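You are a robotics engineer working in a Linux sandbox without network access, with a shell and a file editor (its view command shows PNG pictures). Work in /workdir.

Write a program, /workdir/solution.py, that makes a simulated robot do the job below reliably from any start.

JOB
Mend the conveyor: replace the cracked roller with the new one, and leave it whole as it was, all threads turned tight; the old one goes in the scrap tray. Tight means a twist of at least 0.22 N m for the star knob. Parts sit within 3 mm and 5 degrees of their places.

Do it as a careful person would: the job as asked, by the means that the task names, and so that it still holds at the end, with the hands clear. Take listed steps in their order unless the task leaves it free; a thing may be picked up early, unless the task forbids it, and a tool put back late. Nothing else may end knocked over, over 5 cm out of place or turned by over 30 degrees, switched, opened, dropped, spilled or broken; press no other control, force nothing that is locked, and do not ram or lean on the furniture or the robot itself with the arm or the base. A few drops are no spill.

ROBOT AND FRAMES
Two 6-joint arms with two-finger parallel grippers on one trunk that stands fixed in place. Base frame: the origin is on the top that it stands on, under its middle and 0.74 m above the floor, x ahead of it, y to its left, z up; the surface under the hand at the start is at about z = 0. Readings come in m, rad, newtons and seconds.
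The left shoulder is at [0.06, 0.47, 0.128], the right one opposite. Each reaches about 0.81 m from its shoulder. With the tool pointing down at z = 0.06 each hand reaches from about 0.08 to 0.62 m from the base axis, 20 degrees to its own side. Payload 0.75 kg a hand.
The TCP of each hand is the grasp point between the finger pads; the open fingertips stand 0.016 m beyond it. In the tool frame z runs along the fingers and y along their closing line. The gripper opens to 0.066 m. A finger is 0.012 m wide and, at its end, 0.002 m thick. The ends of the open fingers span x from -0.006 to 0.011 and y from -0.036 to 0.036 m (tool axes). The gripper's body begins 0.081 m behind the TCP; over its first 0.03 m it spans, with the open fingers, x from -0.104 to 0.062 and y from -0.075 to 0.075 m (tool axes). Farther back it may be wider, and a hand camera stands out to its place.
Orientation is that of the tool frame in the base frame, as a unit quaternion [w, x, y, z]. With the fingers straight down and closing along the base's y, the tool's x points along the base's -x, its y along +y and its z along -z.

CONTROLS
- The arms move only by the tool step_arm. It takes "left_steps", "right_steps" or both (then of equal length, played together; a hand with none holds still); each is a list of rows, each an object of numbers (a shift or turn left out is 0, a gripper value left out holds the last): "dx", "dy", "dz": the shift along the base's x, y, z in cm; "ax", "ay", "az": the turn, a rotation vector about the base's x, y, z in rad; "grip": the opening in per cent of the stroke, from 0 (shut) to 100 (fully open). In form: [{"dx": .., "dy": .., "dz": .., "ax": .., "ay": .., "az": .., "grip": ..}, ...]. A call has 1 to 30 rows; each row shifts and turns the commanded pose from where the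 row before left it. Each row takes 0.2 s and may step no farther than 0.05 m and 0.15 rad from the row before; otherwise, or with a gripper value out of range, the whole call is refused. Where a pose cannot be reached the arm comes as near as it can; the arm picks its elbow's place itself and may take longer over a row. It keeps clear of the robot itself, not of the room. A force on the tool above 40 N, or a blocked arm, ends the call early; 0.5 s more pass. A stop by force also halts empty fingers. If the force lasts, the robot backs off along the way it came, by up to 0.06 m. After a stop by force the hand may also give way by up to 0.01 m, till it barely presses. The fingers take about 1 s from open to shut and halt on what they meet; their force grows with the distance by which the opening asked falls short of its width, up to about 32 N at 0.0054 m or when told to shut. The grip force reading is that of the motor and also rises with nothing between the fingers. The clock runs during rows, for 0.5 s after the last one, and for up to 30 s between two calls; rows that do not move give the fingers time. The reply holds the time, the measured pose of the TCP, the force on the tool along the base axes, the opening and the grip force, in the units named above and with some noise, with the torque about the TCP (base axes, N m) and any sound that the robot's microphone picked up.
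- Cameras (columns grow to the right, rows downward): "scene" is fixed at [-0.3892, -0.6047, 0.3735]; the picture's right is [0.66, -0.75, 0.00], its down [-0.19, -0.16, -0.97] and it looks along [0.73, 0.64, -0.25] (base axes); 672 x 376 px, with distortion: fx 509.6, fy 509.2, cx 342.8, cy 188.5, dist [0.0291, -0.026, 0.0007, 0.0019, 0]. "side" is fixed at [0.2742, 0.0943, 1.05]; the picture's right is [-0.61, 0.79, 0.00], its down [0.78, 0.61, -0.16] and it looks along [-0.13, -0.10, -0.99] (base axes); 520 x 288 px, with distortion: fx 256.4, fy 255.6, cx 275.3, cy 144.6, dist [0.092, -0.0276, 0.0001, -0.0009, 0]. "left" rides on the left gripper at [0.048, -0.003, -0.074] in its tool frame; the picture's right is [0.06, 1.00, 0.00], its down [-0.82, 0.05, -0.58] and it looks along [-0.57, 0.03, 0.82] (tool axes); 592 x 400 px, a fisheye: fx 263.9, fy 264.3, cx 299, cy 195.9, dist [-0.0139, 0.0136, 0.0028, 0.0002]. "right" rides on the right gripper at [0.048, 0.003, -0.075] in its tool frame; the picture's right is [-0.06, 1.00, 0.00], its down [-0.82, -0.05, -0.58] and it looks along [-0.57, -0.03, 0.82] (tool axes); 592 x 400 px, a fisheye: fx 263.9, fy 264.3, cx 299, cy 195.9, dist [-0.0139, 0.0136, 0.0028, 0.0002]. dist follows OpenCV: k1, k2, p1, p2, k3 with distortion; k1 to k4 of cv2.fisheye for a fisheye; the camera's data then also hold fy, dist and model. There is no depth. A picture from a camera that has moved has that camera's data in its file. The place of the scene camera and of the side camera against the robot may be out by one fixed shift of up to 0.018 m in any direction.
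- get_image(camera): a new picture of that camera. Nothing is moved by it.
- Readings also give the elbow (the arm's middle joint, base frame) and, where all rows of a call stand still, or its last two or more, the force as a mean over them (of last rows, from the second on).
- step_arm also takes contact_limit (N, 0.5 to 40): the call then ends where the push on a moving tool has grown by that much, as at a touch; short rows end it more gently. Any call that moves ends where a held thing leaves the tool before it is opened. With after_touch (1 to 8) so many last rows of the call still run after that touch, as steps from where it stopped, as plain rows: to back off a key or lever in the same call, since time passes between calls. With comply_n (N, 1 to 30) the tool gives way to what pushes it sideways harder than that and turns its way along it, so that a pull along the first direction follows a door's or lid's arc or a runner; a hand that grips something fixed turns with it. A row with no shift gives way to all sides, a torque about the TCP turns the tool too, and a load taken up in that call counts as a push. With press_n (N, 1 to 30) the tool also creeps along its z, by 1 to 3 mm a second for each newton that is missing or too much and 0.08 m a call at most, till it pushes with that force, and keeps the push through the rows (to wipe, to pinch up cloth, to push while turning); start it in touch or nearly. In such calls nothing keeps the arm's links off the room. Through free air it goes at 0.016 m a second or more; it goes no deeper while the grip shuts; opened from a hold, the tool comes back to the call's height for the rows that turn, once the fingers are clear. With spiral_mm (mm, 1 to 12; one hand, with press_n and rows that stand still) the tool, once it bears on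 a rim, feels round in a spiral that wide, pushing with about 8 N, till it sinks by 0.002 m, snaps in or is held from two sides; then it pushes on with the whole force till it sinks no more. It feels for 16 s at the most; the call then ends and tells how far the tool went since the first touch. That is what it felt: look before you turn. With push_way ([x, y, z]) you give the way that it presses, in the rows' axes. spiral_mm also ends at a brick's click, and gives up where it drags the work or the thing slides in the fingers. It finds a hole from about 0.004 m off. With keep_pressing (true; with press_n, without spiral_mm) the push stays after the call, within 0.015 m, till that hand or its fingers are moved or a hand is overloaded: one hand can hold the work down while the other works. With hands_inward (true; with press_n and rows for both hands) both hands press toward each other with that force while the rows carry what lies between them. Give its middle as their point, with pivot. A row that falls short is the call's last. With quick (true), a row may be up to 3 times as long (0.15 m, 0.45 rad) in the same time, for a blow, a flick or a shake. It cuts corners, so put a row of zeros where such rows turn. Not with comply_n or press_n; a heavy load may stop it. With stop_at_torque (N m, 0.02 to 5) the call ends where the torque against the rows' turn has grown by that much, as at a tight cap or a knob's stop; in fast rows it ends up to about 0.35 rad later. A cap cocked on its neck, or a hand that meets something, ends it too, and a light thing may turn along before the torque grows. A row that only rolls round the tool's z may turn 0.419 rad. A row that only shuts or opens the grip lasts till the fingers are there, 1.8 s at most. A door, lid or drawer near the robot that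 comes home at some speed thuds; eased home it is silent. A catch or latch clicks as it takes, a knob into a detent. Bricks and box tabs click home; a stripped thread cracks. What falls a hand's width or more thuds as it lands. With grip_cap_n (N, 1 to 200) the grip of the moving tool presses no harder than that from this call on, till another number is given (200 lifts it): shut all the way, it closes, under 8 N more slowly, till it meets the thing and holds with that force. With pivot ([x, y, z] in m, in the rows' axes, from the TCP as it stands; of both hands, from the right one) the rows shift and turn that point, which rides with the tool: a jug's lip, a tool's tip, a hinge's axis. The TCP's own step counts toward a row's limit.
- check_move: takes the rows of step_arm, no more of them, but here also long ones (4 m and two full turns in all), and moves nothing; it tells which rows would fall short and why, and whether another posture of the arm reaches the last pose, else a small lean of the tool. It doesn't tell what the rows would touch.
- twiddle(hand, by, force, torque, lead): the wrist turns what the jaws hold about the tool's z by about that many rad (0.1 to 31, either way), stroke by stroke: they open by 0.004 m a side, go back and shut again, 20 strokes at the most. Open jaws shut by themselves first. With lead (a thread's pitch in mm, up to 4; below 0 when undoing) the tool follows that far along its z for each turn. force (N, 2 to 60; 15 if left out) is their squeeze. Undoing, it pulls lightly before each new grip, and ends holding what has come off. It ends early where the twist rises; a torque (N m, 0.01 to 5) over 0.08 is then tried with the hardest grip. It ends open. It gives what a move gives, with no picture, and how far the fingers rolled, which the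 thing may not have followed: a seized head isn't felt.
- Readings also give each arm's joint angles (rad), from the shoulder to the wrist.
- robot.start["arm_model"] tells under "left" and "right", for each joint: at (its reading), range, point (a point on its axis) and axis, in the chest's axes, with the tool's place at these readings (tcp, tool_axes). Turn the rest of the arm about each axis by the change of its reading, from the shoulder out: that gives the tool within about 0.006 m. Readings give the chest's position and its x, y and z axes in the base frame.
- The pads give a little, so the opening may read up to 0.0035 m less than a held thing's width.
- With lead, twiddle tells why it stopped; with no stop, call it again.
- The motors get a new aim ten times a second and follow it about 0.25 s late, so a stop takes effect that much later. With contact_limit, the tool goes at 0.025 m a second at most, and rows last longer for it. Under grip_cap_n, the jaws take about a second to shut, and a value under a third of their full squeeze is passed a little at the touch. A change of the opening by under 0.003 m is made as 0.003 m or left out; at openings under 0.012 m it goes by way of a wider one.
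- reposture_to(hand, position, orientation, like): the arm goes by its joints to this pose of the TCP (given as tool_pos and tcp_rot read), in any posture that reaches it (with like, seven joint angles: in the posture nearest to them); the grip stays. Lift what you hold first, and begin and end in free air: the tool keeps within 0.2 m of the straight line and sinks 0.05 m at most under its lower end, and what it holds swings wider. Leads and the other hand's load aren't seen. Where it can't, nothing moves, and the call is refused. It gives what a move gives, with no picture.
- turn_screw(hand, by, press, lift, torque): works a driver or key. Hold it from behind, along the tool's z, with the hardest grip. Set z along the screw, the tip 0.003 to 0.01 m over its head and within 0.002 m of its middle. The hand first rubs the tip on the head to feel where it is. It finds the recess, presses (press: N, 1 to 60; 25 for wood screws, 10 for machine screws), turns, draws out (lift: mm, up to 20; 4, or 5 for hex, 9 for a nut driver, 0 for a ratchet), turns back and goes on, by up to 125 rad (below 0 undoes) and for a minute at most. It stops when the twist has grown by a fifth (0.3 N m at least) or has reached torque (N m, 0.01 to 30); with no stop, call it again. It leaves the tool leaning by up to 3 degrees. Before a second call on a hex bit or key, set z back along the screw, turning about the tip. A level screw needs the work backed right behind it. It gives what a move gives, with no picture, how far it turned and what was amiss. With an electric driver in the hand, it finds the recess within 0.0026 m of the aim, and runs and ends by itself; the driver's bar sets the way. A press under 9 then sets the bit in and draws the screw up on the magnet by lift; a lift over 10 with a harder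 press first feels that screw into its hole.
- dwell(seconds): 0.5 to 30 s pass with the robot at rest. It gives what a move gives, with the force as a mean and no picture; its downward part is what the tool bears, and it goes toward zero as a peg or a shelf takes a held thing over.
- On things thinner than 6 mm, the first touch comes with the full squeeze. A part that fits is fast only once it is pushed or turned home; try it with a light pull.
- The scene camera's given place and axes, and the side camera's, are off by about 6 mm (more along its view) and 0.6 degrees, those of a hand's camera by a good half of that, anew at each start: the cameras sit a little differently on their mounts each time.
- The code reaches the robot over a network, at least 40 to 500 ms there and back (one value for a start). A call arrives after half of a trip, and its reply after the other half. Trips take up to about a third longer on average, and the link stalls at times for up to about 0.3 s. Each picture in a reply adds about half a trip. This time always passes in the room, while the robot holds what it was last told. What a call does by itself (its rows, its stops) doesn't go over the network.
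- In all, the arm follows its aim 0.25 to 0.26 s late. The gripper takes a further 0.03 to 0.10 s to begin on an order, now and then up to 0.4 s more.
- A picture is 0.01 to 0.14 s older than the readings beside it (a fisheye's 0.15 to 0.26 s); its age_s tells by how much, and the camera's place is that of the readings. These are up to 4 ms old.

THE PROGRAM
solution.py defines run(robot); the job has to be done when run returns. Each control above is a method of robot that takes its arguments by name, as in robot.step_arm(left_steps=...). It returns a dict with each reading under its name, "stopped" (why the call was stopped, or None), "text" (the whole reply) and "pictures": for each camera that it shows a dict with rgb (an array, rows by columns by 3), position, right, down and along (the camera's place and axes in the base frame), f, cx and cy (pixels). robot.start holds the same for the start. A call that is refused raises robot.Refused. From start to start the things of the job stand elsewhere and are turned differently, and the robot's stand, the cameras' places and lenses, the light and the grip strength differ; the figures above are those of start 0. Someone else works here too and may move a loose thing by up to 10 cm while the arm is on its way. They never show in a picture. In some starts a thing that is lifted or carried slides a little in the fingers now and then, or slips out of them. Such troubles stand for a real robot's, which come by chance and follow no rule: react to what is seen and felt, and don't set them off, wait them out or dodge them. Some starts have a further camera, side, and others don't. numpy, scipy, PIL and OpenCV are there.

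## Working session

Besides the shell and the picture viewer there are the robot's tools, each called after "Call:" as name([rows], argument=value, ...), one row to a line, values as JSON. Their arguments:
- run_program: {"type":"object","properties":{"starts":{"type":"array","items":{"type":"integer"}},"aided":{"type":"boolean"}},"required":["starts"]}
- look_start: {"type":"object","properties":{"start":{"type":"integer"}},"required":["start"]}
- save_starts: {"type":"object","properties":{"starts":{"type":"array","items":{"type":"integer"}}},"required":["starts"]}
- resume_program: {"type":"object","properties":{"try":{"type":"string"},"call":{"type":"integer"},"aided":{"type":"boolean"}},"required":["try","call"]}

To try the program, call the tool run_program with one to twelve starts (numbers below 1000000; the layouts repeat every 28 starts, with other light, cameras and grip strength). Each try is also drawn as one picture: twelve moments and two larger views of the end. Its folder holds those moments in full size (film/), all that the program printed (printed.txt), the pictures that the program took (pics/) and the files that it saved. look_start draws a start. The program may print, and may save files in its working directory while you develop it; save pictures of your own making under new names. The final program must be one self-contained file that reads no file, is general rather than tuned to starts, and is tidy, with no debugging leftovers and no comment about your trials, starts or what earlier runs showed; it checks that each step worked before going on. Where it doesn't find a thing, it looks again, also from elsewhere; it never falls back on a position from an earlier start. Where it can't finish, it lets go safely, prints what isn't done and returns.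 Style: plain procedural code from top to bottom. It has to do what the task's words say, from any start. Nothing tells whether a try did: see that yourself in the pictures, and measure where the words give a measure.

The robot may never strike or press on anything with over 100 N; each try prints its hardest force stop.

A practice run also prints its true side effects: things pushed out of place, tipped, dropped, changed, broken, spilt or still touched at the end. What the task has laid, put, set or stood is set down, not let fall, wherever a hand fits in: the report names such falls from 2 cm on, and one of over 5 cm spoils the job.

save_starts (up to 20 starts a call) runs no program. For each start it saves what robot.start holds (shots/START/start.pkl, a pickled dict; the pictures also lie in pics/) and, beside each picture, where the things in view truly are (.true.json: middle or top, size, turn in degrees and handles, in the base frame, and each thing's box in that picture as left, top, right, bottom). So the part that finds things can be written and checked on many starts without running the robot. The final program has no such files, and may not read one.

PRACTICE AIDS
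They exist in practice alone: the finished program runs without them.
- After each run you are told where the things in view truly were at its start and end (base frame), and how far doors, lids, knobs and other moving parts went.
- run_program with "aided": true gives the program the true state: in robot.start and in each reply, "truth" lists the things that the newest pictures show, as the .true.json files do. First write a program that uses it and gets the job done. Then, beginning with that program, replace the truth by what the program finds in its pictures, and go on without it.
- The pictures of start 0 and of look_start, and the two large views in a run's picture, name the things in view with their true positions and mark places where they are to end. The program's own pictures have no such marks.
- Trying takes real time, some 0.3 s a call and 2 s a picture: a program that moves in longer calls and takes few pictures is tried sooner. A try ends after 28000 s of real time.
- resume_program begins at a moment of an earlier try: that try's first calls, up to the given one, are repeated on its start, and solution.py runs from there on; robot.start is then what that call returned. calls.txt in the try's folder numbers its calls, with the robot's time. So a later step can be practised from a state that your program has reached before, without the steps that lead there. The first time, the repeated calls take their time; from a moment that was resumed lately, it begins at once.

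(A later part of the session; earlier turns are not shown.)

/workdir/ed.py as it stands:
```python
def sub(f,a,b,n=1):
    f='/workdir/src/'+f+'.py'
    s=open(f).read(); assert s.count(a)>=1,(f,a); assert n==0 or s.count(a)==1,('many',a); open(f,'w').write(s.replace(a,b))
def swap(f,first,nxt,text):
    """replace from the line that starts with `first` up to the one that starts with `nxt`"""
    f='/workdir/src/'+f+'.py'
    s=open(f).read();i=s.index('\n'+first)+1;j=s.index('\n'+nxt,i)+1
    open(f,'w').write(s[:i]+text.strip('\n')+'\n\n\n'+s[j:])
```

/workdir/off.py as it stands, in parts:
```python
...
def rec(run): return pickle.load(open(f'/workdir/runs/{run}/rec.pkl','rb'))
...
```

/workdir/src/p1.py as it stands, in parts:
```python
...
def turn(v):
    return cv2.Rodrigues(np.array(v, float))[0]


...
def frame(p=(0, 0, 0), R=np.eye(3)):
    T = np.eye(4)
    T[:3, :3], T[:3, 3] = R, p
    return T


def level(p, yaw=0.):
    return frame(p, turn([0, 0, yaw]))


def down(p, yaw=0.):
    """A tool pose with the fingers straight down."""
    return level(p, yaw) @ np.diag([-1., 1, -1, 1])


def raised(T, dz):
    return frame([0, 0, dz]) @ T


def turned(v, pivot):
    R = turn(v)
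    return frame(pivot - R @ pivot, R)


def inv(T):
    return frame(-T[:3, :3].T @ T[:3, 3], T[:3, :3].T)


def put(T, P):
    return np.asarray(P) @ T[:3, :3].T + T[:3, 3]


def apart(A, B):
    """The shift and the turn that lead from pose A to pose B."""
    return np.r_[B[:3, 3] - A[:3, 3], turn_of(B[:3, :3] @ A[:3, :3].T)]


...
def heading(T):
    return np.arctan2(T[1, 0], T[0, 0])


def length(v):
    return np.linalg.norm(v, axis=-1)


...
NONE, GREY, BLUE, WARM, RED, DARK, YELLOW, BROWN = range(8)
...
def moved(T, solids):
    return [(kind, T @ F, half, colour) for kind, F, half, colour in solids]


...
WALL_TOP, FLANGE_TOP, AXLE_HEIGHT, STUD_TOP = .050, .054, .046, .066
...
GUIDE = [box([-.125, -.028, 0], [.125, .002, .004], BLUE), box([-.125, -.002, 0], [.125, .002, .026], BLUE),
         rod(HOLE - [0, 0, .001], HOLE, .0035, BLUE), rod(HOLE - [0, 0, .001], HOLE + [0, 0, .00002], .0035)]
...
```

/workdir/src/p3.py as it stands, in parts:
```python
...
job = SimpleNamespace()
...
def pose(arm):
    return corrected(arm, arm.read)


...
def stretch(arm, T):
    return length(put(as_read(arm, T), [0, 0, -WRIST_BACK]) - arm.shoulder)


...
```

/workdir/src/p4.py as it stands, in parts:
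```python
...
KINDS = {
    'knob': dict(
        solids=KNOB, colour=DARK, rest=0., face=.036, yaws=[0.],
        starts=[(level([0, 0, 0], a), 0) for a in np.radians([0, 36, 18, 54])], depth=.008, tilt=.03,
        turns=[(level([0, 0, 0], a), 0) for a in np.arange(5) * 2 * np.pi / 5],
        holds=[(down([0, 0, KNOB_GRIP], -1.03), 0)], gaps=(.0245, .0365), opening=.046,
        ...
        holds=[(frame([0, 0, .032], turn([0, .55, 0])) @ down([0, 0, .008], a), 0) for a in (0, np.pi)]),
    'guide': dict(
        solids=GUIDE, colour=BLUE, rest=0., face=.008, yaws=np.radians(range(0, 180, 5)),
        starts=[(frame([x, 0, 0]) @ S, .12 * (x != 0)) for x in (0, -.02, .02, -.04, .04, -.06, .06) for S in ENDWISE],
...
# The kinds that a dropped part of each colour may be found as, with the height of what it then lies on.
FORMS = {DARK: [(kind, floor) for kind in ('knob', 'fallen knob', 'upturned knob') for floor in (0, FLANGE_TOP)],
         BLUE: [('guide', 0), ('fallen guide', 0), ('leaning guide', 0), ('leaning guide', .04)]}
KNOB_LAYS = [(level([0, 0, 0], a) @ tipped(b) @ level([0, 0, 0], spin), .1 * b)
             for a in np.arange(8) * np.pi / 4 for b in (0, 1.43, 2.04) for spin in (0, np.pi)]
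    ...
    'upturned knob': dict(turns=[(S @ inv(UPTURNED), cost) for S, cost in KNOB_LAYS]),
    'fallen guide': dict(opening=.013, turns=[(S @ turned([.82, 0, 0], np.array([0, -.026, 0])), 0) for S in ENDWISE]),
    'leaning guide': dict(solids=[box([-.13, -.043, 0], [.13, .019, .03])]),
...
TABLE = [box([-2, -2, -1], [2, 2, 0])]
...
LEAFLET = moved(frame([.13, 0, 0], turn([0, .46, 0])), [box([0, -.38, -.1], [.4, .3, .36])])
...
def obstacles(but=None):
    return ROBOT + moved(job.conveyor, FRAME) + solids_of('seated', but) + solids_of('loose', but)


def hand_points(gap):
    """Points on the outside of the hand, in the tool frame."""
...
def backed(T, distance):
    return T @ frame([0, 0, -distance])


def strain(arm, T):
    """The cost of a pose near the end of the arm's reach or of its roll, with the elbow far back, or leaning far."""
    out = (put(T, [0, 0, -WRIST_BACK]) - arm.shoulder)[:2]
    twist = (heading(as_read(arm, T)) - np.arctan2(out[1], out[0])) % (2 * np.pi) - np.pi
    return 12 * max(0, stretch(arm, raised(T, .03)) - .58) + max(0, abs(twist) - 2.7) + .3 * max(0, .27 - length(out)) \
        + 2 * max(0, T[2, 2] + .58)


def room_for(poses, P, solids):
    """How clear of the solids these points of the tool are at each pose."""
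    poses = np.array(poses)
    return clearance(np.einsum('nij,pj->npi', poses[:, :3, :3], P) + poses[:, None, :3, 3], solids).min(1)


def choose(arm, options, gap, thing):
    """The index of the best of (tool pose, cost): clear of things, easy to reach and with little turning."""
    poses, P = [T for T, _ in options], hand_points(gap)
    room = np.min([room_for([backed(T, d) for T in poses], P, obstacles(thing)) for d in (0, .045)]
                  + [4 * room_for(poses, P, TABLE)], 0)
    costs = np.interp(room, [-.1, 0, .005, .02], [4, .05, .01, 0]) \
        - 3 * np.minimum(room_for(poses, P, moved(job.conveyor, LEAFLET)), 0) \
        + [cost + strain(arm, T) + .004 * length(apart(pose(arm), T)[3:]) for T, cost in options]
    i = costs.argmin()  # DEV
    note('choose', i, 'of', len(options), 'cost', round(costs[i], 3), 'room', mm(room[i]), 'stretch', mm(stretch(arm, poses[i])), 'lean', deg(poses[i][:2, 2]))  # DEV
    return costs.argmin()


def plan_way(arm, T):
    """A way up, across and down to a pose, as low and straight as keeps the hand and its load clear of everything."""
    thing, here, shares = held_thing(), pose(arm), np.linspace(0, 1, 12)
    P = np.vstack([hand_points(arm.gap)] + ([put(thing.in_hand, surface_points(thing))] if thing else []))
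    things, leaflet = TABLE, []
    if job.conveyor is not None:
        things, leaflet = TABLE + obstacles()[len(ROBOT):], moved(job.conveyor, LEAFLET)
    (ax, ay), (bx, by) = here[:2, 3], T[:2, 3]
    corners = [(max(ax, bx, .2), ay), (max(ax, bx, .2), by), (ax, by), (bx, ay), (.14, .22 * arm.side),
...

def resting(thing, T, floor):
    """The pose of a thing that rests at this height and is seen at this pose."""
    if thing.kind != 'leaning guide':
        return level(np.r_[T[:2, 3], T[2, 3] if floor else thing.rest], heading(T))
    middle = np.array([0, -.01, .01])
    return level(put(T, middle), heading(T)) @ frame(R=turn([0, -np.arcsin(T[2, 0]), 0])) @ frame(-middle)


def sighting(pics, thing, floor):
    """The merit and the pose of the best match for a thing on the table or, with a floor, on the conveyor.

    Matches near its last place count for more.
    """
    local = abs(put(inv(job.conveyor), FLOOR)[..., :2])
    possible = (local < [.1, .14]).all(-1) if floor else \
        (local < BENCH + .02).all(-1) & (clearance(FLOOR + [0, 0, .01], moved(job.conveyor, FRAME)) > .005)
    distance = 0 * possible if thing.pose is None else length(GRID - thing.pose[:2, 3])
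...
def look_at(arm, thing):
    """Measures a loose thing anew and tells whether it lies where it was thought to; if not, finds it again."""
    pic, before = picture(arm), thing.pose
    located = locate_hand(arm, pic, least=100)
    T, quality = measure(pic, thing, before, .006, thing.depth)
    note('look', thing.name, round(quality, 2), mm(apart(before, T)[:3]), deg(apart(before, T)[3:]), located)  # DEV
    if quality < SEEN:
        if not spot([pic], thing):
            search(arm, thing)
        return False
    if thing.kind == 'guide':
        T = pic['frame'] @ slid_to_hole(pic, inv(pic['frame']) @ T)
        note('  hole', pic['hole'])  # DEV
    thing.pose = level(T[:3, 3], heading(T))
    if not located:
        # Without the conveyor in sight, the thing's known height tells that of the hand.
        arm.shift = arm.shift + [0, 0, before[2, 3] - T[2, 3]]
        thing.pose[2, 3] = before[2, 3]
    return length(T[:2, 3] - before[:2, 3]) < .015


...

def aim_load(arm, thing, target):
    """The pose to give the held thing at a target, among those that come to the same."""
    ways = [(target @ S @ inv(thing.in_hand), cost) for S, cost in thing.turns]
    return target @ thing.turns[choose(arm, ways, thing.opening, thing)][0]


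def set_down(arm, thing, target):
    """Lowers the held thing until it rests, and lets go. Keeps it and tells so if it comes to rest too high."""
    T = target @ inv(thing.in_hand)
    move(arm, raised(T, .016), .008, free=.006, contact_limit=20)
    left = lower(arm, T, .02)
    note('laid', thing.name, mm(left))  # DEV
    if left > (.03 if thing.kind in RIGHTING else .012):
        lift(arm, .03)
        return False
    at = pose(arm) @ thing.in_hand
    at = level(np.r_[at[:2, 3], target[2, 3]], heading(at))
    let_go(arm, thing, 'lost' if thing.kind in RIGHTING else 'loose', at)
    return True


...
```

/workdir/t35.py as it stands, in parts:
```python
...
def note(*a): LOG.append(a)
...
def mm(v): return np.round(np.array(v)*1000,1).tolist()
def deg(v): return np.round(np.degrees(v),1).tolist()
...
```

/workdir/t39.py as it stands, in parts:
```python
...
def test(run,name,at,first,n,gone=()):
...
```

```bash
cd /workdir && cat src/p2.py && cat off.py t24.py t39.py && for s in 6 9; do echo == $s; grep -nE "INJECT|NOT REC" runs/038_start$s/o.txt | cut -c1-250; done
```

```text
# ---------------------------------------------------------------- pictures

# The outline of a finger's face that the hand camera sees, in the tool frame, with the jaws shut.
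FINGER = np.array([[16.87, 18.63, -23.06], [8.88, .58, 17.48], [-.67, -.08, 15.73], [-27.17, 7.29, -56.73]]) / 1000
CELL = .004
GRID = np.stack(np.meshgrid(np.arange(-.28, .72, CELL), np.arange(-.72, .72, CELL), indexing='ij'), -1)


def camera_frame(pic):
    U, _, V = np.linalg.svd(np.column_stack([pic['right'], pic['down'], pic['along']]))
    return frame(pic['position'], U @ V)


def project(pic, P):
    """Points in a hand camera's frame to pixels."""
    k, r = pic['dist'], np.maximum(length(P[..., :2]), 1e-9)
    a = np.arctan2(r, P[..., 2])
    bent = a * (1 + k[0] * a ** 2 + k[1] * a ** 4 + k[2] * a ** 6 + k[3] * a ** 8)
    return P[..., :2] * (bent / r)[..., None] * [pic['f'], pic['fy']] + [pic['cx'], pic['cy']]


def rays(pic, uv):
    scale = np.array([pic['f'], pic['fy']])
    guess = (uv - [pic['cx'], pic['cy']]) / scale
    for _ in range(4):
        a = np.maximum(length(guess), 1e-9)[..., None]
        ray = np.concatenate([guess * np.sin(a) / a, np.cos(a)], -1)
        guess = guess + (uv - project(pic, ray)) / scale
    return ray


def sample(image, uv, border=cv2.BORDER_REPLICATE):
    at = uv.astype(np.float32).reshape(len(uv), -1, 2)
    return cv2.remap(image, at, None, cv2.INTER_LINEAR, borderMode=border).reshape(uv.shape[:-1] + image.shape[2:])


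def in_sight(pic, uv):
    return sample(pic['sight'], uv, cv2.BORDER_CONSTANT) == 255


def across(pic, P, ways):
    """Where edge points fall in the picture, and the edges' normals there."""
    uv = project(pic, P)
    t = unit(project(pic, P + 1e-4 * ways) - uv)
    return uv, np.column_stack([-t[:, 1], t[:, 0]])


def prepare(pic, mount, gap):
    """Adds a white-balanced image, its brightness, and the part that the fingers leave in sight."""
    rgb = pic['rgb'].astype(np.float32)
    some = rgb[::3, ::3].reshape(-1, 3)
    grey = some[(some.max(1) > 60) & (some.max(1) < 250) & (some.min(1) > .72 * some.max(1))]
    gain = 1 / np.median(grey / grey.mean(1, keepdims=True), 0) if len(grey) > 50 else np.ones(3)
    height, width = rgb.shape[:2]
    sight = np.zeros((height, width), np.uint8)
    cv2.circle(sight, (round(pic['cx']), round(pic['cy'])), width // 2 - 6, 255, -1)
    jaw = np.vstack([[.035, .15, -.04], [.03, .045, -.037], [.026, .012, -.04], FINGER,
                     [-.03, .008, -.08], [-.03, .1, -.12]])
    finger = np.vstack([FINGER[0] + .45 * (FINGER[0] - FINGER[1]), FINGER[1:]])
    for side in (-1, 1):
        for corners, closing in ((jaw, [[width / 2 + side * width, 2 * height]]), (finger, np.zeros((0, 2)))):
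            P = (corners + [0, gap / 2, 0]) * [1, side, 1]
            uv = project(pic, put(inv(mount), np.vstack([np.linspace(a, b, 8) for a, b in zip(P, P[1:])])))
            cv2.fillPoly(sight, [np.round(np.vstack([uv, closing])).astype(np.int32)], 0)
    sight[-30:] = 0
    return dict(pic, image=cv2.GaussianBlur(rgb * gain.astype(np.float32), (0, 0), .5),
                bright=float(np.percentile(rgb.max(2), 80)), sight=cv2.erode(sight, np.ones((7, 7), np.uint8)))


def colours(pic, rgb):
    """How far each pixel has each colour, from 0 to about 1."""
    r, g, b = rgb[..., 0], rgb[..., 1], rgb[..., 2]
    has = np.zeros(rgb.shape[:-1] + (8,), np.float32)
    rich, hue = (r - b) / (r + b + 30), (r - g) / np.maximum(r - b, 1)
    # Colours pale as the red channel nears its limit.
    warmth = rich * (1 + 1.5 * ramp(r, 200, 245))
    has[..., BLUE] = ramp(-rich, .04, .2)
    has[..., WARM] = ramp(warmth, .08, .4) * ramp(hue, .85, .7)
    has[..., RED] = ramp(warmth, .1, .25) * ramp(hue, .7, .85)
    has[..., YELLOW] = ramp(warmth, .1, .25) * ramp(hue, .38, .28)
    has[..., BROWN] = ramp(warmth, .1, .2) * ramp(hue, .28, .38) * ramp(hue, .85, .7)
    has[..., DARK] = 1.6 * ramp(np.log((rgb.max(-1) + 5) / pic['bright']), 0, -2) * ramp(abs(rich), .3, .12)
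    return has


def find_mount(pic, given, gap):
    """Where the camera truly sits in the tool frame, from the fingers' outline in its picture."""
    P, ways = [], []
    for side in (-1, 1):
        corners = (FINGER + [0, gap / 2, 0]) * [1, side, 1]
        for a, b, shares in zip(corners, corners[1:], ((.15, .93, 12), (.3, .7, 3), (.05, .85, 14))):
            P.append(a + np.linspace(*shares)[:, None] * (b - a))
            ways.append(np.tile(-side * unit(b - a), (shares[2], 1)))
    P, ways, x = np.vstack(P), np.vstack(ways), np.zeros(6)
    grey = pic['rgb'].max(2).astype(np.float32)
    bright = np.percentile(grey, 75)

    def mount(x):
        return frame(given[:3, 3] + .004 * x[:3], turn(.005 * x[3:]) @ given[:3, :3])

    def misses(x):
        return ((project(pic, put(inv(mount(x)), P)) - seen) * normal).sum(1)

    for reach in (30, 20, 10, 5, 3):
        T = inv(mount(x))
        uv, normal = across(pic, put(T, P), ways @ T[:3, :3].T)
        steps = np.arange(-reach - 4, reach + 4.01, .5)
        profile = sample(grey, uv[:, None] + steps[:, None] * normal[:, None])
        outer, inner = profile[:, :-8], profile[:, 8:]
        drop = np.log((outer + 15) / (inner + 15)) * ramp(inner / bright, .8, .5) * ramp(outer / bright, .4, .7)
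        window = np.clip(drop.argmax(1)[:, None] + np.arange(-2, 11), 0, len(steps) - 1)
        slope = np.maximum(-np.diff(np.take_along_axis(profile, window, 1)), 0) ** 2
        seen = uv + ((slope * (steps[window][:, :-1] + .25)).sum(1) / (slope.sum(1) + 1e-9))[:, None] * normal
        for _ in range(5):
            x = descend(misses, x, 4 * (drop.max(1) > .2) / (1 + (6 * misses(x) / reach) ** 2))
    return mount(x) if np.mean(abs(misses(x)) < .7) > .5 else given


def descend(misses, x, weights):
    """One least-squares step, with x held lightly to zero."""
    r = misses(x)
    J = np.column_stack([(misses(x + e) - r) / 1e-3 for e in np.eye(len(x)) * 1e-3])
    return x - np.linalg.solve(J.T @ (J * weights[:, None]) + np.eye(len(x)), J.T @ (weights * r) + x)


def visible_edges(pic, solids, others, shades, pitch):
    """The points of the solids' outline at which one of these colours ends, with inward normals."""
    P, ways, inside = outline([s for s in solids if s[3] in shades], pitch)
    uv, normal = across(pic, P, ways)
    keep = in_sight(pic, uv) & in_sight(pic, uv + 3 * normal) & in_sight(pic, uv - 3 * normal)
    keep &= cast(solids + others, unit(P))[0] > length(P) - .0008
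    P, uv, normal, inside = P[keep], uv[keep], normal[keep], inside[keep]
    met = np.array([cast(solids + others, rays(pic, uv + s * normal))[1] for s in (-3, -.3, .3, 3)])
    backwards = met[2] != inside
    normal[backwards], met[:, backwards] = -normal[backwards], met[::-1, backwards]
    keep = (met[2:] == inside).all(0) & (met[:2] != inside).all(0)
    return P[keep], uv[keep], normal[keep], inside[keep], met[1, keep]


def seek(pic, uv, normal, inside, outside, reach):
    """Finds the change of colour along each normal; gives its place and how plain it is."""
    steps = np.arange(-reach - 3, reach + 3.01, .5)
    at = uv[:, None] + steps[:, None] * normal[:, None]
    along = np.column_stack([-normal[:, 1], normal[:, 0]])[:, None]
    rgb = sum(sample(pic['image'], at + s * along) for s in (-1, 0, 1)) / 3
    has, each, n = colours(pic, rgb), np.arange(len(uv)), len(steps) - 12
    lead = has[each, :, inside] - has[each, :, outside]
    rise = sum(lead[:, 6 + a:6 + a + n] - lead[:, 6 - a:6 - a + n] for a in (1, 2, 4, 6)) / 4
    rise *= ramp(has[each, :, inside][:, 11:11 + n], .1, .45) * in_sight(pic, at[:, 6:-6])
    best = (rise * (1 - .25 * (steps[6:-6] / reach) ** 2)).argmax(1)
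    window = best[:, None] + np.arange(13)
    piece = rgb[each[:, None], window]
    change = piece[:, -2:].mean(1) - piece[:, :2].mean(1)
    slope = np.maximum((np.diff(piece, axis=1) * change[:, None]).sum(2), 0) ** 2
    offset = (slope * (steps[window][:, :-1] + .25)).sum(1) / (slope.sum(1) + 1e-9)
    return uv + offset[:, None] * normal, ramp(rise[each, best], .1, .3)


def fit(pic, T, solids, others, spread, pivot=None, reaches=(12, 6, 3, 2), shades=None):
    """Fits a model's outline to the picture. T, the others and the pivot are in the camera's frame.

    spread says how far T may be off along and about its own axes. Gives the pose, the number of
    outline points that were met, and their share of those in sight.
    """
    pivot = T[:3, 3] if pivot is None else pivot
    axes = np.kron(np.eye(2), T[:3, :3]) * spread
    shades = shades or [solids[0][3]]
    pitch = np.clip(length(T[:3, 3]) / 60, .001, .003) if DARK in shades else .003

    def change(x):
        d = axes @ x
        return frame(d[:3]) @ turned(d[3:], pivot)

    def misses(x):
        return ((project(pic, put(change(x), P)) - seen) * normal).sum(1)

    x = np.zeros(6)
    for reach in reaches:
        P, uv, normal, inside, outside = visible_edges(pic, moved(change(x) @ T, solids), others, shades, pitch)
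        if len(P) < 8:
            return T, 0, 0.
        P = put(inv(change(x)), P)
        seen, plain = seek(pic, uv, normal, inside, outside, reach)
        for scale in np.array([.5, .35, .25, .2, .2]) * reach:
            x = descend(misses, x, plain / (1 + (misses(x) / scale) ** 2) ** 2 / max(1., scale) ** 2 / 2)
    met = (plain > .3) & (abs(misses(x)) < 1.2)
    pic['debug'] = dict(uv=project(pic, put(change(x), P)), seen=seen, met=met, r=misses(x), P=put(inv(T), P))  # DEV
    return change(x) @ T, int(met.sum()), met.mean()


def slid_to_hole(pic, T):
    """A guide's pose in the camera's frame, slid along the guide to where its stud's hole is seen, if it is."""
    places, angles = np.arange(-.07, .07, .0005), np.arange(16) * np.pi / 8
    ring, blue = np.column_stack([np.cos(angles), np.sin(angles), 0 * angles]), []
    for radius in (.002, .0055):
        uv = project(pic, put(T, HOLE + places[:, None, None] * [1, 0, 0] + radius * ring))
        seen = in_sight(pic, uv)
        share = (colours(pic, sample(pic['image'], uv))[..., BLUE] * seen).sum(1) / np.maximum(seen.sum(1), 1)
        blue.append(np.where(seen.sum(1) > 3, share, np.nan))
    scores = np.nan_to_num(blue[1] - blue[0]) - 2 * abs(places)
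    pic['hole'] = np.round([scores.max(), 1000 * places[scores > scores.max() - .05].mean()], 2).tolist()  # DEV
    return T @ frame([places[scores > scores.max() - .05].mean(), 0, 0]) if scores.max() > .35 else T


def table_view(pic, height, hidden_by=()):
    """The colours on a level plane, cell by cell of GRID, and which cells are in sight."""
    P = put(inv(pic['frame']), np.dstack([GRID, np.full(GRID.shape[:2], height)]))
    uv = project(pic, P)
    seen = in_sight(pic, uv) & (P[..., 2] > 0) & (length(P) < 2.2 * (pic['frame'][2, 3] - height))
    seen[seen] = cast(moved(inv(pic['frame']), hidden_by), unit(P[seen]))[1] == NONE
    return colours(pic, sample(pic['image'], uv)) * seen[..., None], seen


def match(view, solids, shades, yaws):
    """How well the solids, seen from above, match the view with their origin at each cell.

    shades maps the solids' colours to the colours to look for. Gives the best score and its yaw.
    """
    n = int(max(length(F[:2, 3]) + length(half) for _, F, half, _ in solids) / CELL) + 5
    cells = np.mgrid[-n:n + 1, -n:n + 1].reshape(2, -1).T * CELL
    met = cast(moved(frame([0, 0, -9]), solids), unit(np.c_[cells, np.full(len(cells), -9.)]))[1]
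    scores = np.zeros((len(yaws),) + view.shape[:2], np.float32)
    for own, sought in shades.items():
        body = (met == own).reshape(2 * n + 1, -1).astype(np.float32)
        rim = cv2.dilate(body, np.ones((9, 9))) - cv2.dilate(body, np.ones((3, 3)))
        stencil, plane = (body / body.sum() - rim / rim.sum()) / len(shades), view[..., sought].copy()
        for score, yaw in zip(scores, yaws):
            spin = cv2.getRotationMatrix2D((n, n), np.degrees(yaw), 1)
            score += cv2.filter2D(plane, -1, cv2.warpAffine(stencil, spin, body.shape), borderType=cv2.BORDER_CONSTANT)
    return scores.max(0), np.array(yaws)[scores.argmax(0)]

"""offline access to the pictures that a run kept"""
import pickle,dev,numpy as np
from PIL import Image
for _f in ('p1','p2','p3','p4'): exec(open(f'/workdir/src/{_f}.py').read())
def mm(v): return np.round(np.array(v)*1000,1).tolist()
def deg(v): return np.round(np.degrees(v),1).tolist()
def rec(run): return pickle.load(open(f'/workdir/runs/{run}/rec.pkl','rb'))
def kpic(d,k):
    K=d['kept'][k];r=d['calls'][K['call']-1][2]
    pic=prepare(dict(r['pictures'][K['hand']],rgb=np.array(Image.open(K['file']).convert('RGB'))),K['mount'],K['gap'])
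    pic['frame']=K['frame'];pic['read']=K['read'];pic['K']=K;pic['truth']=r.get('truth');return pic
def draw(pic,s=1):
    im=pic['rgb'].copy();m=pic['sight']==0;im[m]=im[m]//2+np.array([0,40,0],np.uint8)
    im=cv2.resize(im,None,fx=s,fy=s,interpolation=cv2.INTER_CUBIC)
    D=pic.get('debug')
    if D:
        for a,g in zip(D['uv'],D['met']): cv2.circle(im,tuple(np.round((a+.5)*s-.5).astype(int)),1,(0,255,0) if g else (255,0,0),-1)
    return im
def at_call(d,c): return kpic(d,[i for i,K in enumerate(d['kept']) if K['call']==c][0])
exec(open('off.py').read())
import sys
ims=[]
for a in sys.argv[1:]:
    run,c=a.split(':');d=rec(run)
    im=at_call(d,int(c))['rgb'].copy();cv2.putText(im,a,(5,390),0,.6,(255,255,0));ims.append(im)
while len(ims)%3: ims.append(ims[0]*0)
Image.fromarray(np.vstack([np.hstack(ims[i:i+3]) for i in range(0,len(ims),3)])).save('v/m.png')
"""spot a dropped knob in recorded pictures: run name dropcall calls..."""
exec(open('t35.py').read().split("if __name__")[0])
import time
def kpic(d,K):
    r=d['calls'][K['call']-1][2]
    pic=prepare(dict(r['pictures'][K['hand']],rgb=np.array(Image.open(K['file']).convert('RGB'))),K['mount'],K['gap'])
    pic['frame']=K['frame'];pic['read']=K['read'];pic['truth']=r.get('truth');return pic
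def test(run,name,at,first,n,gone=()):
    old,pics=start(run);d=job.robot.d
    spot(pics, add_thing('cradle', 'cradle'), 0);spot(pics,add_thing('new roller', 'roller', sought=YELLOW));spot(pics,add_thing('tray','tray'))
    thing=[t for t in job.things if t.name==name][0]
    for t in job.things:
        if t.name in gone: t.state='lost'
    print('==',run,name)
    for K in [K for K in d['kept'] if K['call']>first][:n]:
        thing.state,thing.pose='lost',job.conveyor@level(np.array(at)/1000)
        pic=aligned(job.arms[K['hand']],kpic(d,K));LOG.clear();t0=time.time()
        ok=spot([pic],thing)
        L=sorted([l for l in LOG if l[0]=='spot'],key=lambda l:-l[7])[:3]
        print(K['call'],ok,thing.kind,mm(thing.pose[:3,3]),'%.1fs'%(time.time()-t0),[(x['centre'],x['tilt']) for x in pic['truth'] if x['name']=='star knob'])
        for l in L: print('     ',*l[2:])
if __name__=='__main__':
  if sys.argv[1]=='a':
    test('037_start0','far knob',[77,-25,95],286,3,['near knob'])
    test('037_start12','near knob',[-72,1,97],57,3)
    test('037_start6','near knob',[-43,139,108],200,6,['far knob'])
  else:
    test('037_start2','far knob',[71,-76,110],226,3,['near knob'])
    test('037_start9','near knob',[-72,0,102],255,3,['far knob'])
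    test('037_start4','near knob',[-311,-160,108],59,1)
    test('037_start1','far knob',[75,-162,110],222,1,['near knob'])
== 6
51:69 158.3 INJECT drop near knob leg 2 of 3 [-36.1, 192.3, 76.7]
249:221 487.0 INJECT drop far knob leg 1 of 3 [-70.2, 74.0, 108.0]
== 9
54:65 133.6 INJECT drop near knob leg 2 of 3 [-140.5, 89.7, 64.7]
336:294 492.4 NOT RECOVERED near knob the near knob had to be righted first [([78.1, -4.2, 75.0], 0), ([-129.2, 95.6, 14.0], 82)]
370:346 593.3 INJECT drop far knob leg 1 of 3 [-2.4, -92.3, 106.2]
718:571 983.1 NOT RECOVERED far knob the far knob had to be righted first [([29.4, -64.9, 45.0], 7), ([-76.1, -189.0, 14.0], 82)]
```

```bash
cd /workdir && python3 - <<'E'
exec(open('off.py').read())
for run,c in (('038_start6',221),('038_start9',346)):
    d=rec(run);print(run,[K['call'] for K in d['kept'] if K['call']>c][:8])
E
sed -n 249,262p runs/038_start6/o.txt | cut -c1-160; cat t35.py
```

```text
038_start6 [227, 231, 234, 238, 240, 242, 247, 249]
038_start9 [352, 355, 359, 362, 364, 366, 369, 374]
221 487.0 INJECT drop far knob leg 1 of 3 [-70.2, 74.0, 108.0]
221 487.0 TROUBLE injected
224 491.6 choose 4 of 9 cost 0.002 room 77.2 stretch 443.5 lean [0.0, 0.0]
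225 492.6 travel left cost 0.0 [[108.9, 97.9, 206.0], [109.2, 95.0, 170.0]]
227 494.4 locate left 477 0.89 [5.9, -2.5, 1.1] [1.4, -0.3, 3.0] at [-69.2, 71.0, 169.4] roll -1.4
227 494.4 spot far knob knob 0 0.53 0.58 merit 0.84 [151.0, 79.9, -1.5] 7.4
227 494.4 spot far knob knob 0 0.5 0.03 merit 0.27 [152.4, 146.3, -1.3] 57.3
227 494.4 spot far knob knob 0 0.4 0.19 merit 0.35 [146.4, 241.7, -6.5] 13.6
227 494.4 spot far knob knob 0 0.17 0 merit 0.09 [132.0, 184.0, 0.0] 0.0
227 494.4 spot far knob knob 0.054 0.45 0.5 merit 0.69 [138.1, 86.0, 59.6] 6.9
227 494.4 spot far knob knob 0.054 0.35 0.01 merit 0.18 [122.4, 133.1, 55.5] 28.2
227 494.4 spot far knob knob 0.054 0.18 0.38 merit 0.45 [187.3, 88.0, 50.9] 16.7
227 494.4 spot far knob knob 0.054 0.09 0.18 merit 0.21 [185.4, 34.2, 51.7] 42.2
227 494.4 spot far knob fallen knob 0 0.52 0.24 merit 0.5 [163.5, 77.7, 0.1] 166.0
"""replay the survey of recorded runs; list all candidate sightings of the new roller and the tray"""
import sys,glob,pickle,numpy as np,os
from PIL import Image
src=''.join(open(f'/workdir/src/{f}.py').read() for f in ('p1','p2','p3','p4'))
if os.environ.get('WARM'):
    src=src.replace("has[..., WARM] = ramp(rich, .08, .4) *","has[..., WARM] = ("+os.environ['WARM']+") *")
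exec(src)
LOG=[]
def note(*a): LOG.append(a)
def keep(*a): pass
def mm(v): return np.round(np.array(v)*1000,1).tolist()
def deg(v): return np.round(np.degrees(v),1).tolist()
class Replay:
    class Refused(Exception): pass
    def __init__(s,d): s.d=d;s.k=0;s.start=d['start']
    def __getattr__(s,name):
        def call(**kw):
            n,okw,r,files=s.d['calls'][s.k];s.k+=1
            assert n==name,(s.k,n,name)
            if isinstance(r,str): raise s.Refused(r)
            r=dict(r);r['pictures']={c:dict(p,rgb=np.array(Image.open(files[c]).convert('RGB'))) for c,p in r.get('pictures',{}).items()}
            return r
        return call
def start(run):
    d=pickle.load(open(f'/workdir/runs/{run}/rec.pkl','rb'));LOG.clear()
    set_up(Replay(d));job.conveyor, job.things, job.active = None, [], job.arms['right']
    return survey()
if __name__=='__main__':
  SEEN=9
  for run in [os.path.basename(r) for p in sys.argv[1:] for r in sorted(glob.glob(f'/workdir/runs/{p}*'))]:
    try: slot,pics=start(run)
    except AssertionError as e: print(run,'skip',e);continue
    conv=[(l[3],l[4]) for l in LOG if l[0]=='conveyor']
    new=add_thing('new roller','roller',sought=YELLOW);LOG.clear()
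    sighting(pics,new)
    out=[(l[3],l[4],np.round(put(inv(job.conveyor),np.array(l[5])/1000)*1000).astype(int).tolist()) for l in LOG if l[0]=='spot']
    first=max(out,key=lambda o:o[0]/2+o[1])
    false=[o for o in out if length(np.array(o[2][:2])-first[2][:2])>60]
    f=max(false,key=lambda o:o[0]/2+o[1]) if false else None
    print(run,'slot',round(put(inv(job.conveyor),slot.seat[:3,3])[1],2),'best %.2f %.2f'%first[:2],first[2],'| false',f and ('%.2f %.2f'%f[:2],f[2]),flush=True)
```

```bash
cd /workdir && python3 t24.py 038_start6:227 038_start6:231 038_start6:234 038_start9:352 038_start9:355 038_start9:359
```

```text
(no output)
```

View /workdir/v/m.png

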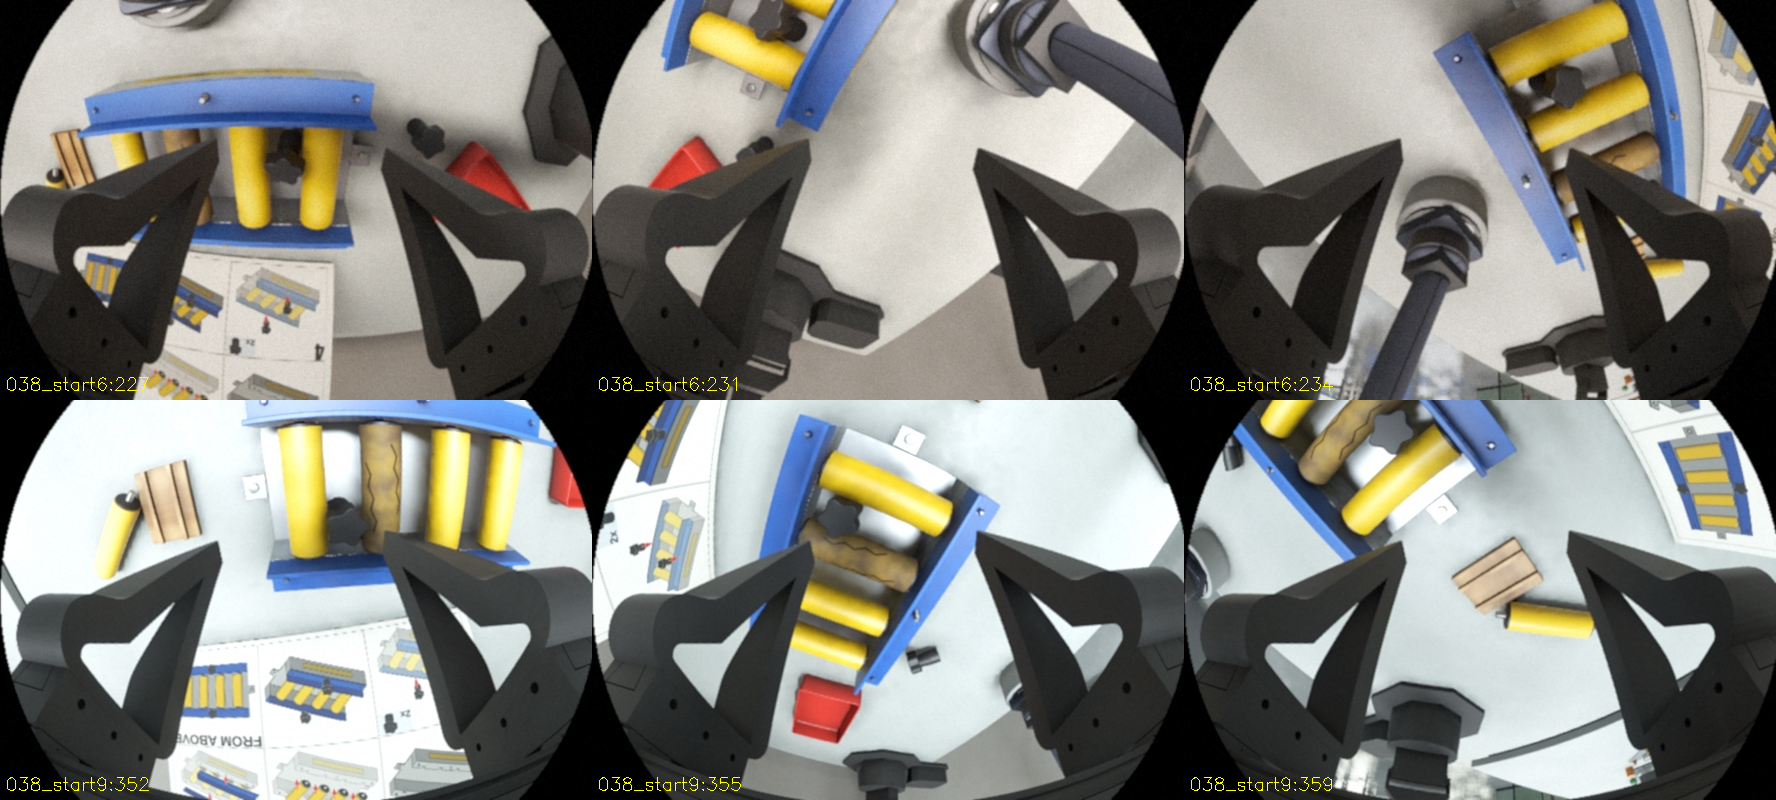

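```bash
cd /workdir && cp -r src old/src_038 && python3 - <<'E'
from ed import *
sub('p4',"""    'guide': dict(
        solids=GUIDE,""","""    # Its hub hangs between two rollers.
    'hanging knob': dict(
        tilt=.2, opening=.04,
        holds=[(frame([0, 0, .036], turn([0, 0, a]) @ turn([b, 0, 0])) @ down([0, 0, .012]), .02 * abs(b))
               for a in np.arange(4) * np.pi / 10 for b in (0, .25, -.25)]),
    'guide': dict(
        solids=GUIDE,""")
sub('p4',"""FORMS = {DARK: [(kind, floor) for kind in ('knob', 'fallen knob', 'upturned knob') for floor in (0, FLANGE_TOP)],
""","""FORMS = {DARK: [(kind, floor) for kind in ('knob', 'fallen knob', 'upturned knob') for floor in (0, FLANGE_TOP)]
         + [('hanging knob', .023)],
""")
sub('p4',"""    'fallen guide': dict(opening=.013""","""    'hanging knob': dict(turns=KNOB_LAYS),
    'fallen guide': dict(opening=.013""")
swap('p4','def choose(arm','def plan_way','''
def costs_of(arm, options, gap, thing):
    """The whole cost of each (tool pose, cost): less where it is clear of things, easy to reach and little turned."""
    poses, P = [T for T, _ in options], hand_points(gap)
    room = np.min([room_for([backed(T, d) for T in poses], P, obstacles(thing)) for d in (0, .045)]
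                  + [4 * room_for(poses, P, TABLE)], 0)
    job.room = room  # DEV
    return np.interp(room, [-.1, 0, .005, .02], [4, .05, .01, 0]) \\
        - 3 * np.minimum(room_for(poses, P, moved(job.conveyor, LEAFLET)), 0) \\
        + [cost + strain(arm, T) + .004 * length(apart(pose(arm), T)[3:]) for T, cost in options]


def choose(arm, options, gap, thing):
    costs = costs_of(arm, options, gap, thing); i = costs.argmin()  # DEV
    note('choose', i, 'of', len(options), 'cost', round(costs[i], 3), 'room', mm(job.room[i]), 'stretch', mm(stretch(arm, options[i][0])), 'lean', deg(options[i][0][:2, 2]))  # DEV
    return costs_of(arm, options, gap, thing).argmin()
''')
swap('p4','def resting','def sighting','''
def levelled(thing, T):
    """The level pose that leaves the thing's face where it is at this pose."""
    face = np.array([0, 0, thing.face - thing.rest])
    return level(put(T, face) - face, heading(T))


def resting(thing, T, floor):
    """The pose of a thing that rests at this height and is seen at this pose."""
    if thing.kind == 'leaning guide':
        middle = np.array([0, -.01, .01])
        return level(put(T, middle), heading(T)) @ frame(R=turn([0, -np.arcsin(T[2, 0]), 0])) @ frame(-middle)
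    T = levelled(thing, T)
    return T if floor else raised(T, thing.rest - T[2, 3])
''')
sub('p4',"    thing.pose = level(T[:3, 3], heading(T))\n    if not located:","    T = thing.pose = levelled(thing, T)\n    if not located:")
swap('p4','def aim_load','def set_down','''
def righting_cost(arm, thing, T):
    """How awkward it will be to stand a knob up once it is laid down at this pose."""
    axis = moved(T, thing.solids)[0][1][:3, 2]
    if thing.colour != DARK or axis[2] > .9:
        return 0
    fallen, kind = level(T[:3, 3], np.arctan2(axis[1], axis[0])), KINDS['fallen knob']
    return costs_of(arm, [(fallen @ H, 0) for H, cost in kind['holds'] if not cost], kind['opening'], thing).min()


def aim_load(arm, thing, target):
    """The pose to give the held thing at a target, among those that come to the same."""
    ways = [(target @ S @ inv(thing.in_hand), cost + righting_cost(arm, thing, target @ S)) for S, cost in thing.turns]
    return target @ thing.turns[choose(arm, ways, thing.opening, thing)][0]
''')
E
cat > t41.py <<'E'
exec(open('t39.py').read().split("if __name__")[0])
test('038_start6','far knob',[-70,74,108],221,3,['near knob'])
test('038_start9','far knob',[-2,-92,106],346,3,['near knob'])
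E
python3 t41.py; python3 t39.py a
```

```text
== 037_start0 far knob
293 True knob [313.5, -92.9, 55.8] 10.5s [([0.312, -0.09, 0.075], 0), ([-0.052, -0.198, 0.021], 0)]
      knob 0.054 0.62 1.0 merit 1.3 [313.8, -93.3, 55.8] -9.5
      hanging knob 0.023 0.59 0.98 merit 1.09 [314.2, -93.8, 54.1] 62.3
      upturned knob 0.054 0.63 0.45 merit 0.75 [321.4, -98.0, 57.9] 49.1
297 False knob [310.4, -48.8, 95.0] 7.4s [([0.312, -0.09, 0.075], 0), ([-0.052, -0.198, 0.021], 0)]
      hanging knob 0.023 0.24 0.1 merit 0.22 [330.8, -159.9, 23.9] 44.2
      knob 0 0.27 0 merit 0.13 [260.0, -152.0, 0.0] 0.0
      fallen knob 0 0.26 0 merit 0.13 [328.0, -92.0, 0.0] 100.0
300 False knob [310.4, -48.8, 95.0] 12.9s [([0.312, -0.09, 0.075], 0), ([-0.052, -0.198, 0.021], 0)]
      fallen knob 0.054 0.25 0.39 merit 0.49 [199.4, -162.4, 48.9] -171.0
      hanging knob 0.023 0.49 0.16 merit 0.39 [267.5, -158.0, 19.7] 7.0
      fallen knob 0.054 0.32 0.25 merit 0.38 [262.3, -161.6, 48.0] -7.1
== 037_start12 near knob
64 True fallen knob [251.7, -87.7, 54.9] 13.2s [([0.402, -0.121, 0.075], 0), ([0.258, -0.085, 0.068], 82)]
      fallen knob 0.054 0.7 0.7 merit 1.04 [251.7, -87.7, 54.9] 100.8
      upturned knob 0.054 0.16 0.58 merit 0.64 [290.0, -128.0, 52.0] 52.8
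      hanging knob 0.023 0.31 0.45 merit 0.6 [357.0, -126.4, 22.9] 55.4
67 True fallen knob [251.7, -87.1, 51.4] 15.1s [([0.402, -0.121, 0.075], 0), ([0.258, -0.085, 0.068], 82)]
      fallen knob 0.054 0.88 0.76 merit 1.19 [251.7, -87.1, 51.4] 102.4
      knob 0.054 0.77 0.64 merit 0.98 [254.9, -90.7, 47.7] 37.9
      upturned knob 0.054 0.81 0.49 merit 0.88 [255.0, -87.1, 49.8] 15.7
70 True fallen knob [251.5, -86.7, 60.3] 10.6s [([0.402, -0.121, 0.075], 0), ([0.258, -0.085, 0.068], 82)]
      fallen knob 0.054 0.73 0.76 merit 1.08 [251.4, -86.7, 60.3] 100.9
      hanging knob 0.023 0.73 0.5 merit 0.84 [254.0, -81.3, 27.3] 11.0
      upturned knob 0.054 0.71 0.41 merit 0.77 [250.3, -83.0, 55.0] 57.3
== 037_start6 near knob
206 True upturned knob [312.4, 245.7, 0.0] 10.8s [([-0.089, 0.205, 0.021], 0), ([0.322, 0.25, 0.021], 180)]
      upturned knob 0 0.64 0.89 merit 1.18 [312.4, 245.7, 5.4] 53.1
      fallen knob 0 0.2 0.66 merit 0.76 [153.9, 139.9, -0.6] -87.7
      fallen knob 0 0.61 0.52 merit 0.75 [313.9, 245.1, 11.4] -154.2
210 True upturned knob [312.7, 245.2, 0.0] 5.1s [([-0.089, 0.205, 0.021], 0), ([0.322, 0.25, 0.021], 180)]
      upturned knob 0 0.6 0.87 merit 1.15 [312.8, 245.2, 3.8] 54.9
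      fallen knob 0 0.56 0.53 merit 0.74 [313.3, 244.6, 11.8] -144.2
      knob 0 0.6 0.18 merit 0.47 [293.8, 230.7, 1.1] -6.6
213 False upturned knob [134.6, 161.1, 108.0] 16.1s [([-0.089, 0.205, 0.021], 0), ([0.322, 0.25, 0.021], 180)]
      fallen knob 0 0.25 0.83 merit 0.9 [-221.9, 322.6, 9.3] 2.9
      hanging knob 0.023 0.5 0.51 merit 0.76 [125.7, 143.0, 25.2] 49.4
      fallen knob 0 0.16 0.49 merit 0.55 [42.8, -8.9, 2.7] 75.3
216 False upturned knob [134.6, 161.1, 108.0] 1.7s [([-0.089, 0.205, 0.021], 0), ([0.322, 0.25, 0.021], 180)]
      knob 0 0.05 0 merit 0.02 [-204.0, 372.0, 0.0] 0.0
220 False upturned knob [134.6, 161.1, 108.0] 7.2s [([-0.089, 0.205, 0.021], 0), ([0.322, 0.25, 0.021], 180)]
      fallen knob 0 0.2 0.49 merit 0.57 [-240.7, 124.5, -2.7] 89.5
      upturned knob 0 0.07 0.47 merit 0.5 [-246.9, 213.9, 2.0] 31.3
      fallen knob 0 0.25 0.38 merit 0.49 [-236.1, 84.6, 0.7] -79.1
224 False upturned knob [134.6, 161.1, 108.0] 1.0s [([-0.089, 0.205, 0.021], 0), ([0.322, 0.25, 0.021], 180)]Traceback (most recent call last):
  File "/workdir/t41.py", line 1, in <module>
    exec(open('t39.py').read().split("if __name__")[0])
    ~~~~^^^^^^^^^^^^^^^^^^^^^^^^^^^^^^^^^^^^^^^^^^^^^^^
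  File "<string>", line 2
    exec(open('t35.py').read().split("
                                     ^
SyntaxError: unterminated string literal (detected at line 2)
```

```bash
cd /workdir && cat > t41.py <<'E'
import t39
t39.test('038_start6','far knob',[-70,74,108],221,3,['near knob'])
t39.test('038_start9','far knob',[-2,-92,106],346,3,['near knob'])
E
python3 t41.py
```

```text
== 038_start6 far knob
227 True knob [140.3, 214.4, 0.0] 15.7s [([0.161, 0.09, 0.044], 23), ([0.143, 0.222, 0.021], 0)]
      knob 0 0.7 1.0 merit 1.35 [140.5, 214.5, -1.0] 4.0
      upturned knob 0.054 0.47 0.49 merit 0.71 [145.1, 80.1, 52.3] 36.8
      knob 0.054 0.45 0.5 merit 0.69 [138.1, 86.0, 59.6] 6.9
231 False knob [109.4, 95.0, 108.0] 13.3s [([0.161, 0.09, 0.044], 23), ([0.143, 0.222, 0.021], 0)]
      upturned knob 0.054 0.32 0.54 merit 0.69 [152.0, 80.2, 56.3] 21.7
      hanging knob 0.023 0.31 0.55 merit 0.66 [153.9, 85.5, 30.1] 50.0
      fallen knob 0.054 0.29 0.29 merit 0.42 [157.1, 81.2, 51.3] -4.2
234 False knob [109.4, 95.0, 108.0] 18.4s [([0.161, 0.09, 0.044], 23), ([0.143, 0.222, 0.021], 0)]
      hanging knob 0.023 0.24 0.7 merit 0.82 [161.2, 82.4, 24.6] 32.3
      fallen knob 0 0.33 0.52 merit 0.67 [140.7, 67.8, 1.9] -2.2
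      fallen knob 0.054 0.3 0.44 merit 0.56 [151.9, 88.8, 57.8] 3.9
== 038_start9 far knob
352 True hanging knob [352.0, -129.8, 23.6] 14.3s [([0.355, -0.133, 0.045], 7), ([0.192, 0.023, 0.014], 82)]
      hanging knob 0.023 0.47 0.7 merit 0.94 [348.3, -130.3, 23.8] 23.2
      knob 0.054 0.54 0.56 merit 0.81 [342.3, -133.8, 50.2] 39.8
      fallen knob 0.054 0.52 0.42 merit 0.67 [351.2, -131.2, 53.2] 170.1
355 True hanging knob [351.2, -131.2, 27.8] 16.1s [([0.355, -0.133, 0.045], 7), ([0.192, 0.023, 0.014], 82)]
      hanging knob 0.023 0.33 0.84 merit 0.98 [347.0, -131.2, 28.0] 23.6
      knob 0.054 0.38 0.73 merit 0.84 [350.6, -136.8, 41.8] 15.3
      hanging knob 0.023 0.38 0.57 merit 0.76 [270.7, -135.6, 23.9] 27.5
359 False hanging knob [324.4, -161.0, 106.0] 16.5s [([0.355, -0.133, 0.045], 7), ([0.192, 0.023, 0.014], 82)]
      knob 0.054 0.22 0.5 merit 0.59 [360.5, -134.8, 50.3] 24.3
      upturned knob 0 0.31 0.43 merit 0.58 [349.4, -120.8, 0.8] 2.3
      upturned knob 0.054 0.39 0.32 merit 0.48 [292.9, -132.2, 59.8] 24.3
```

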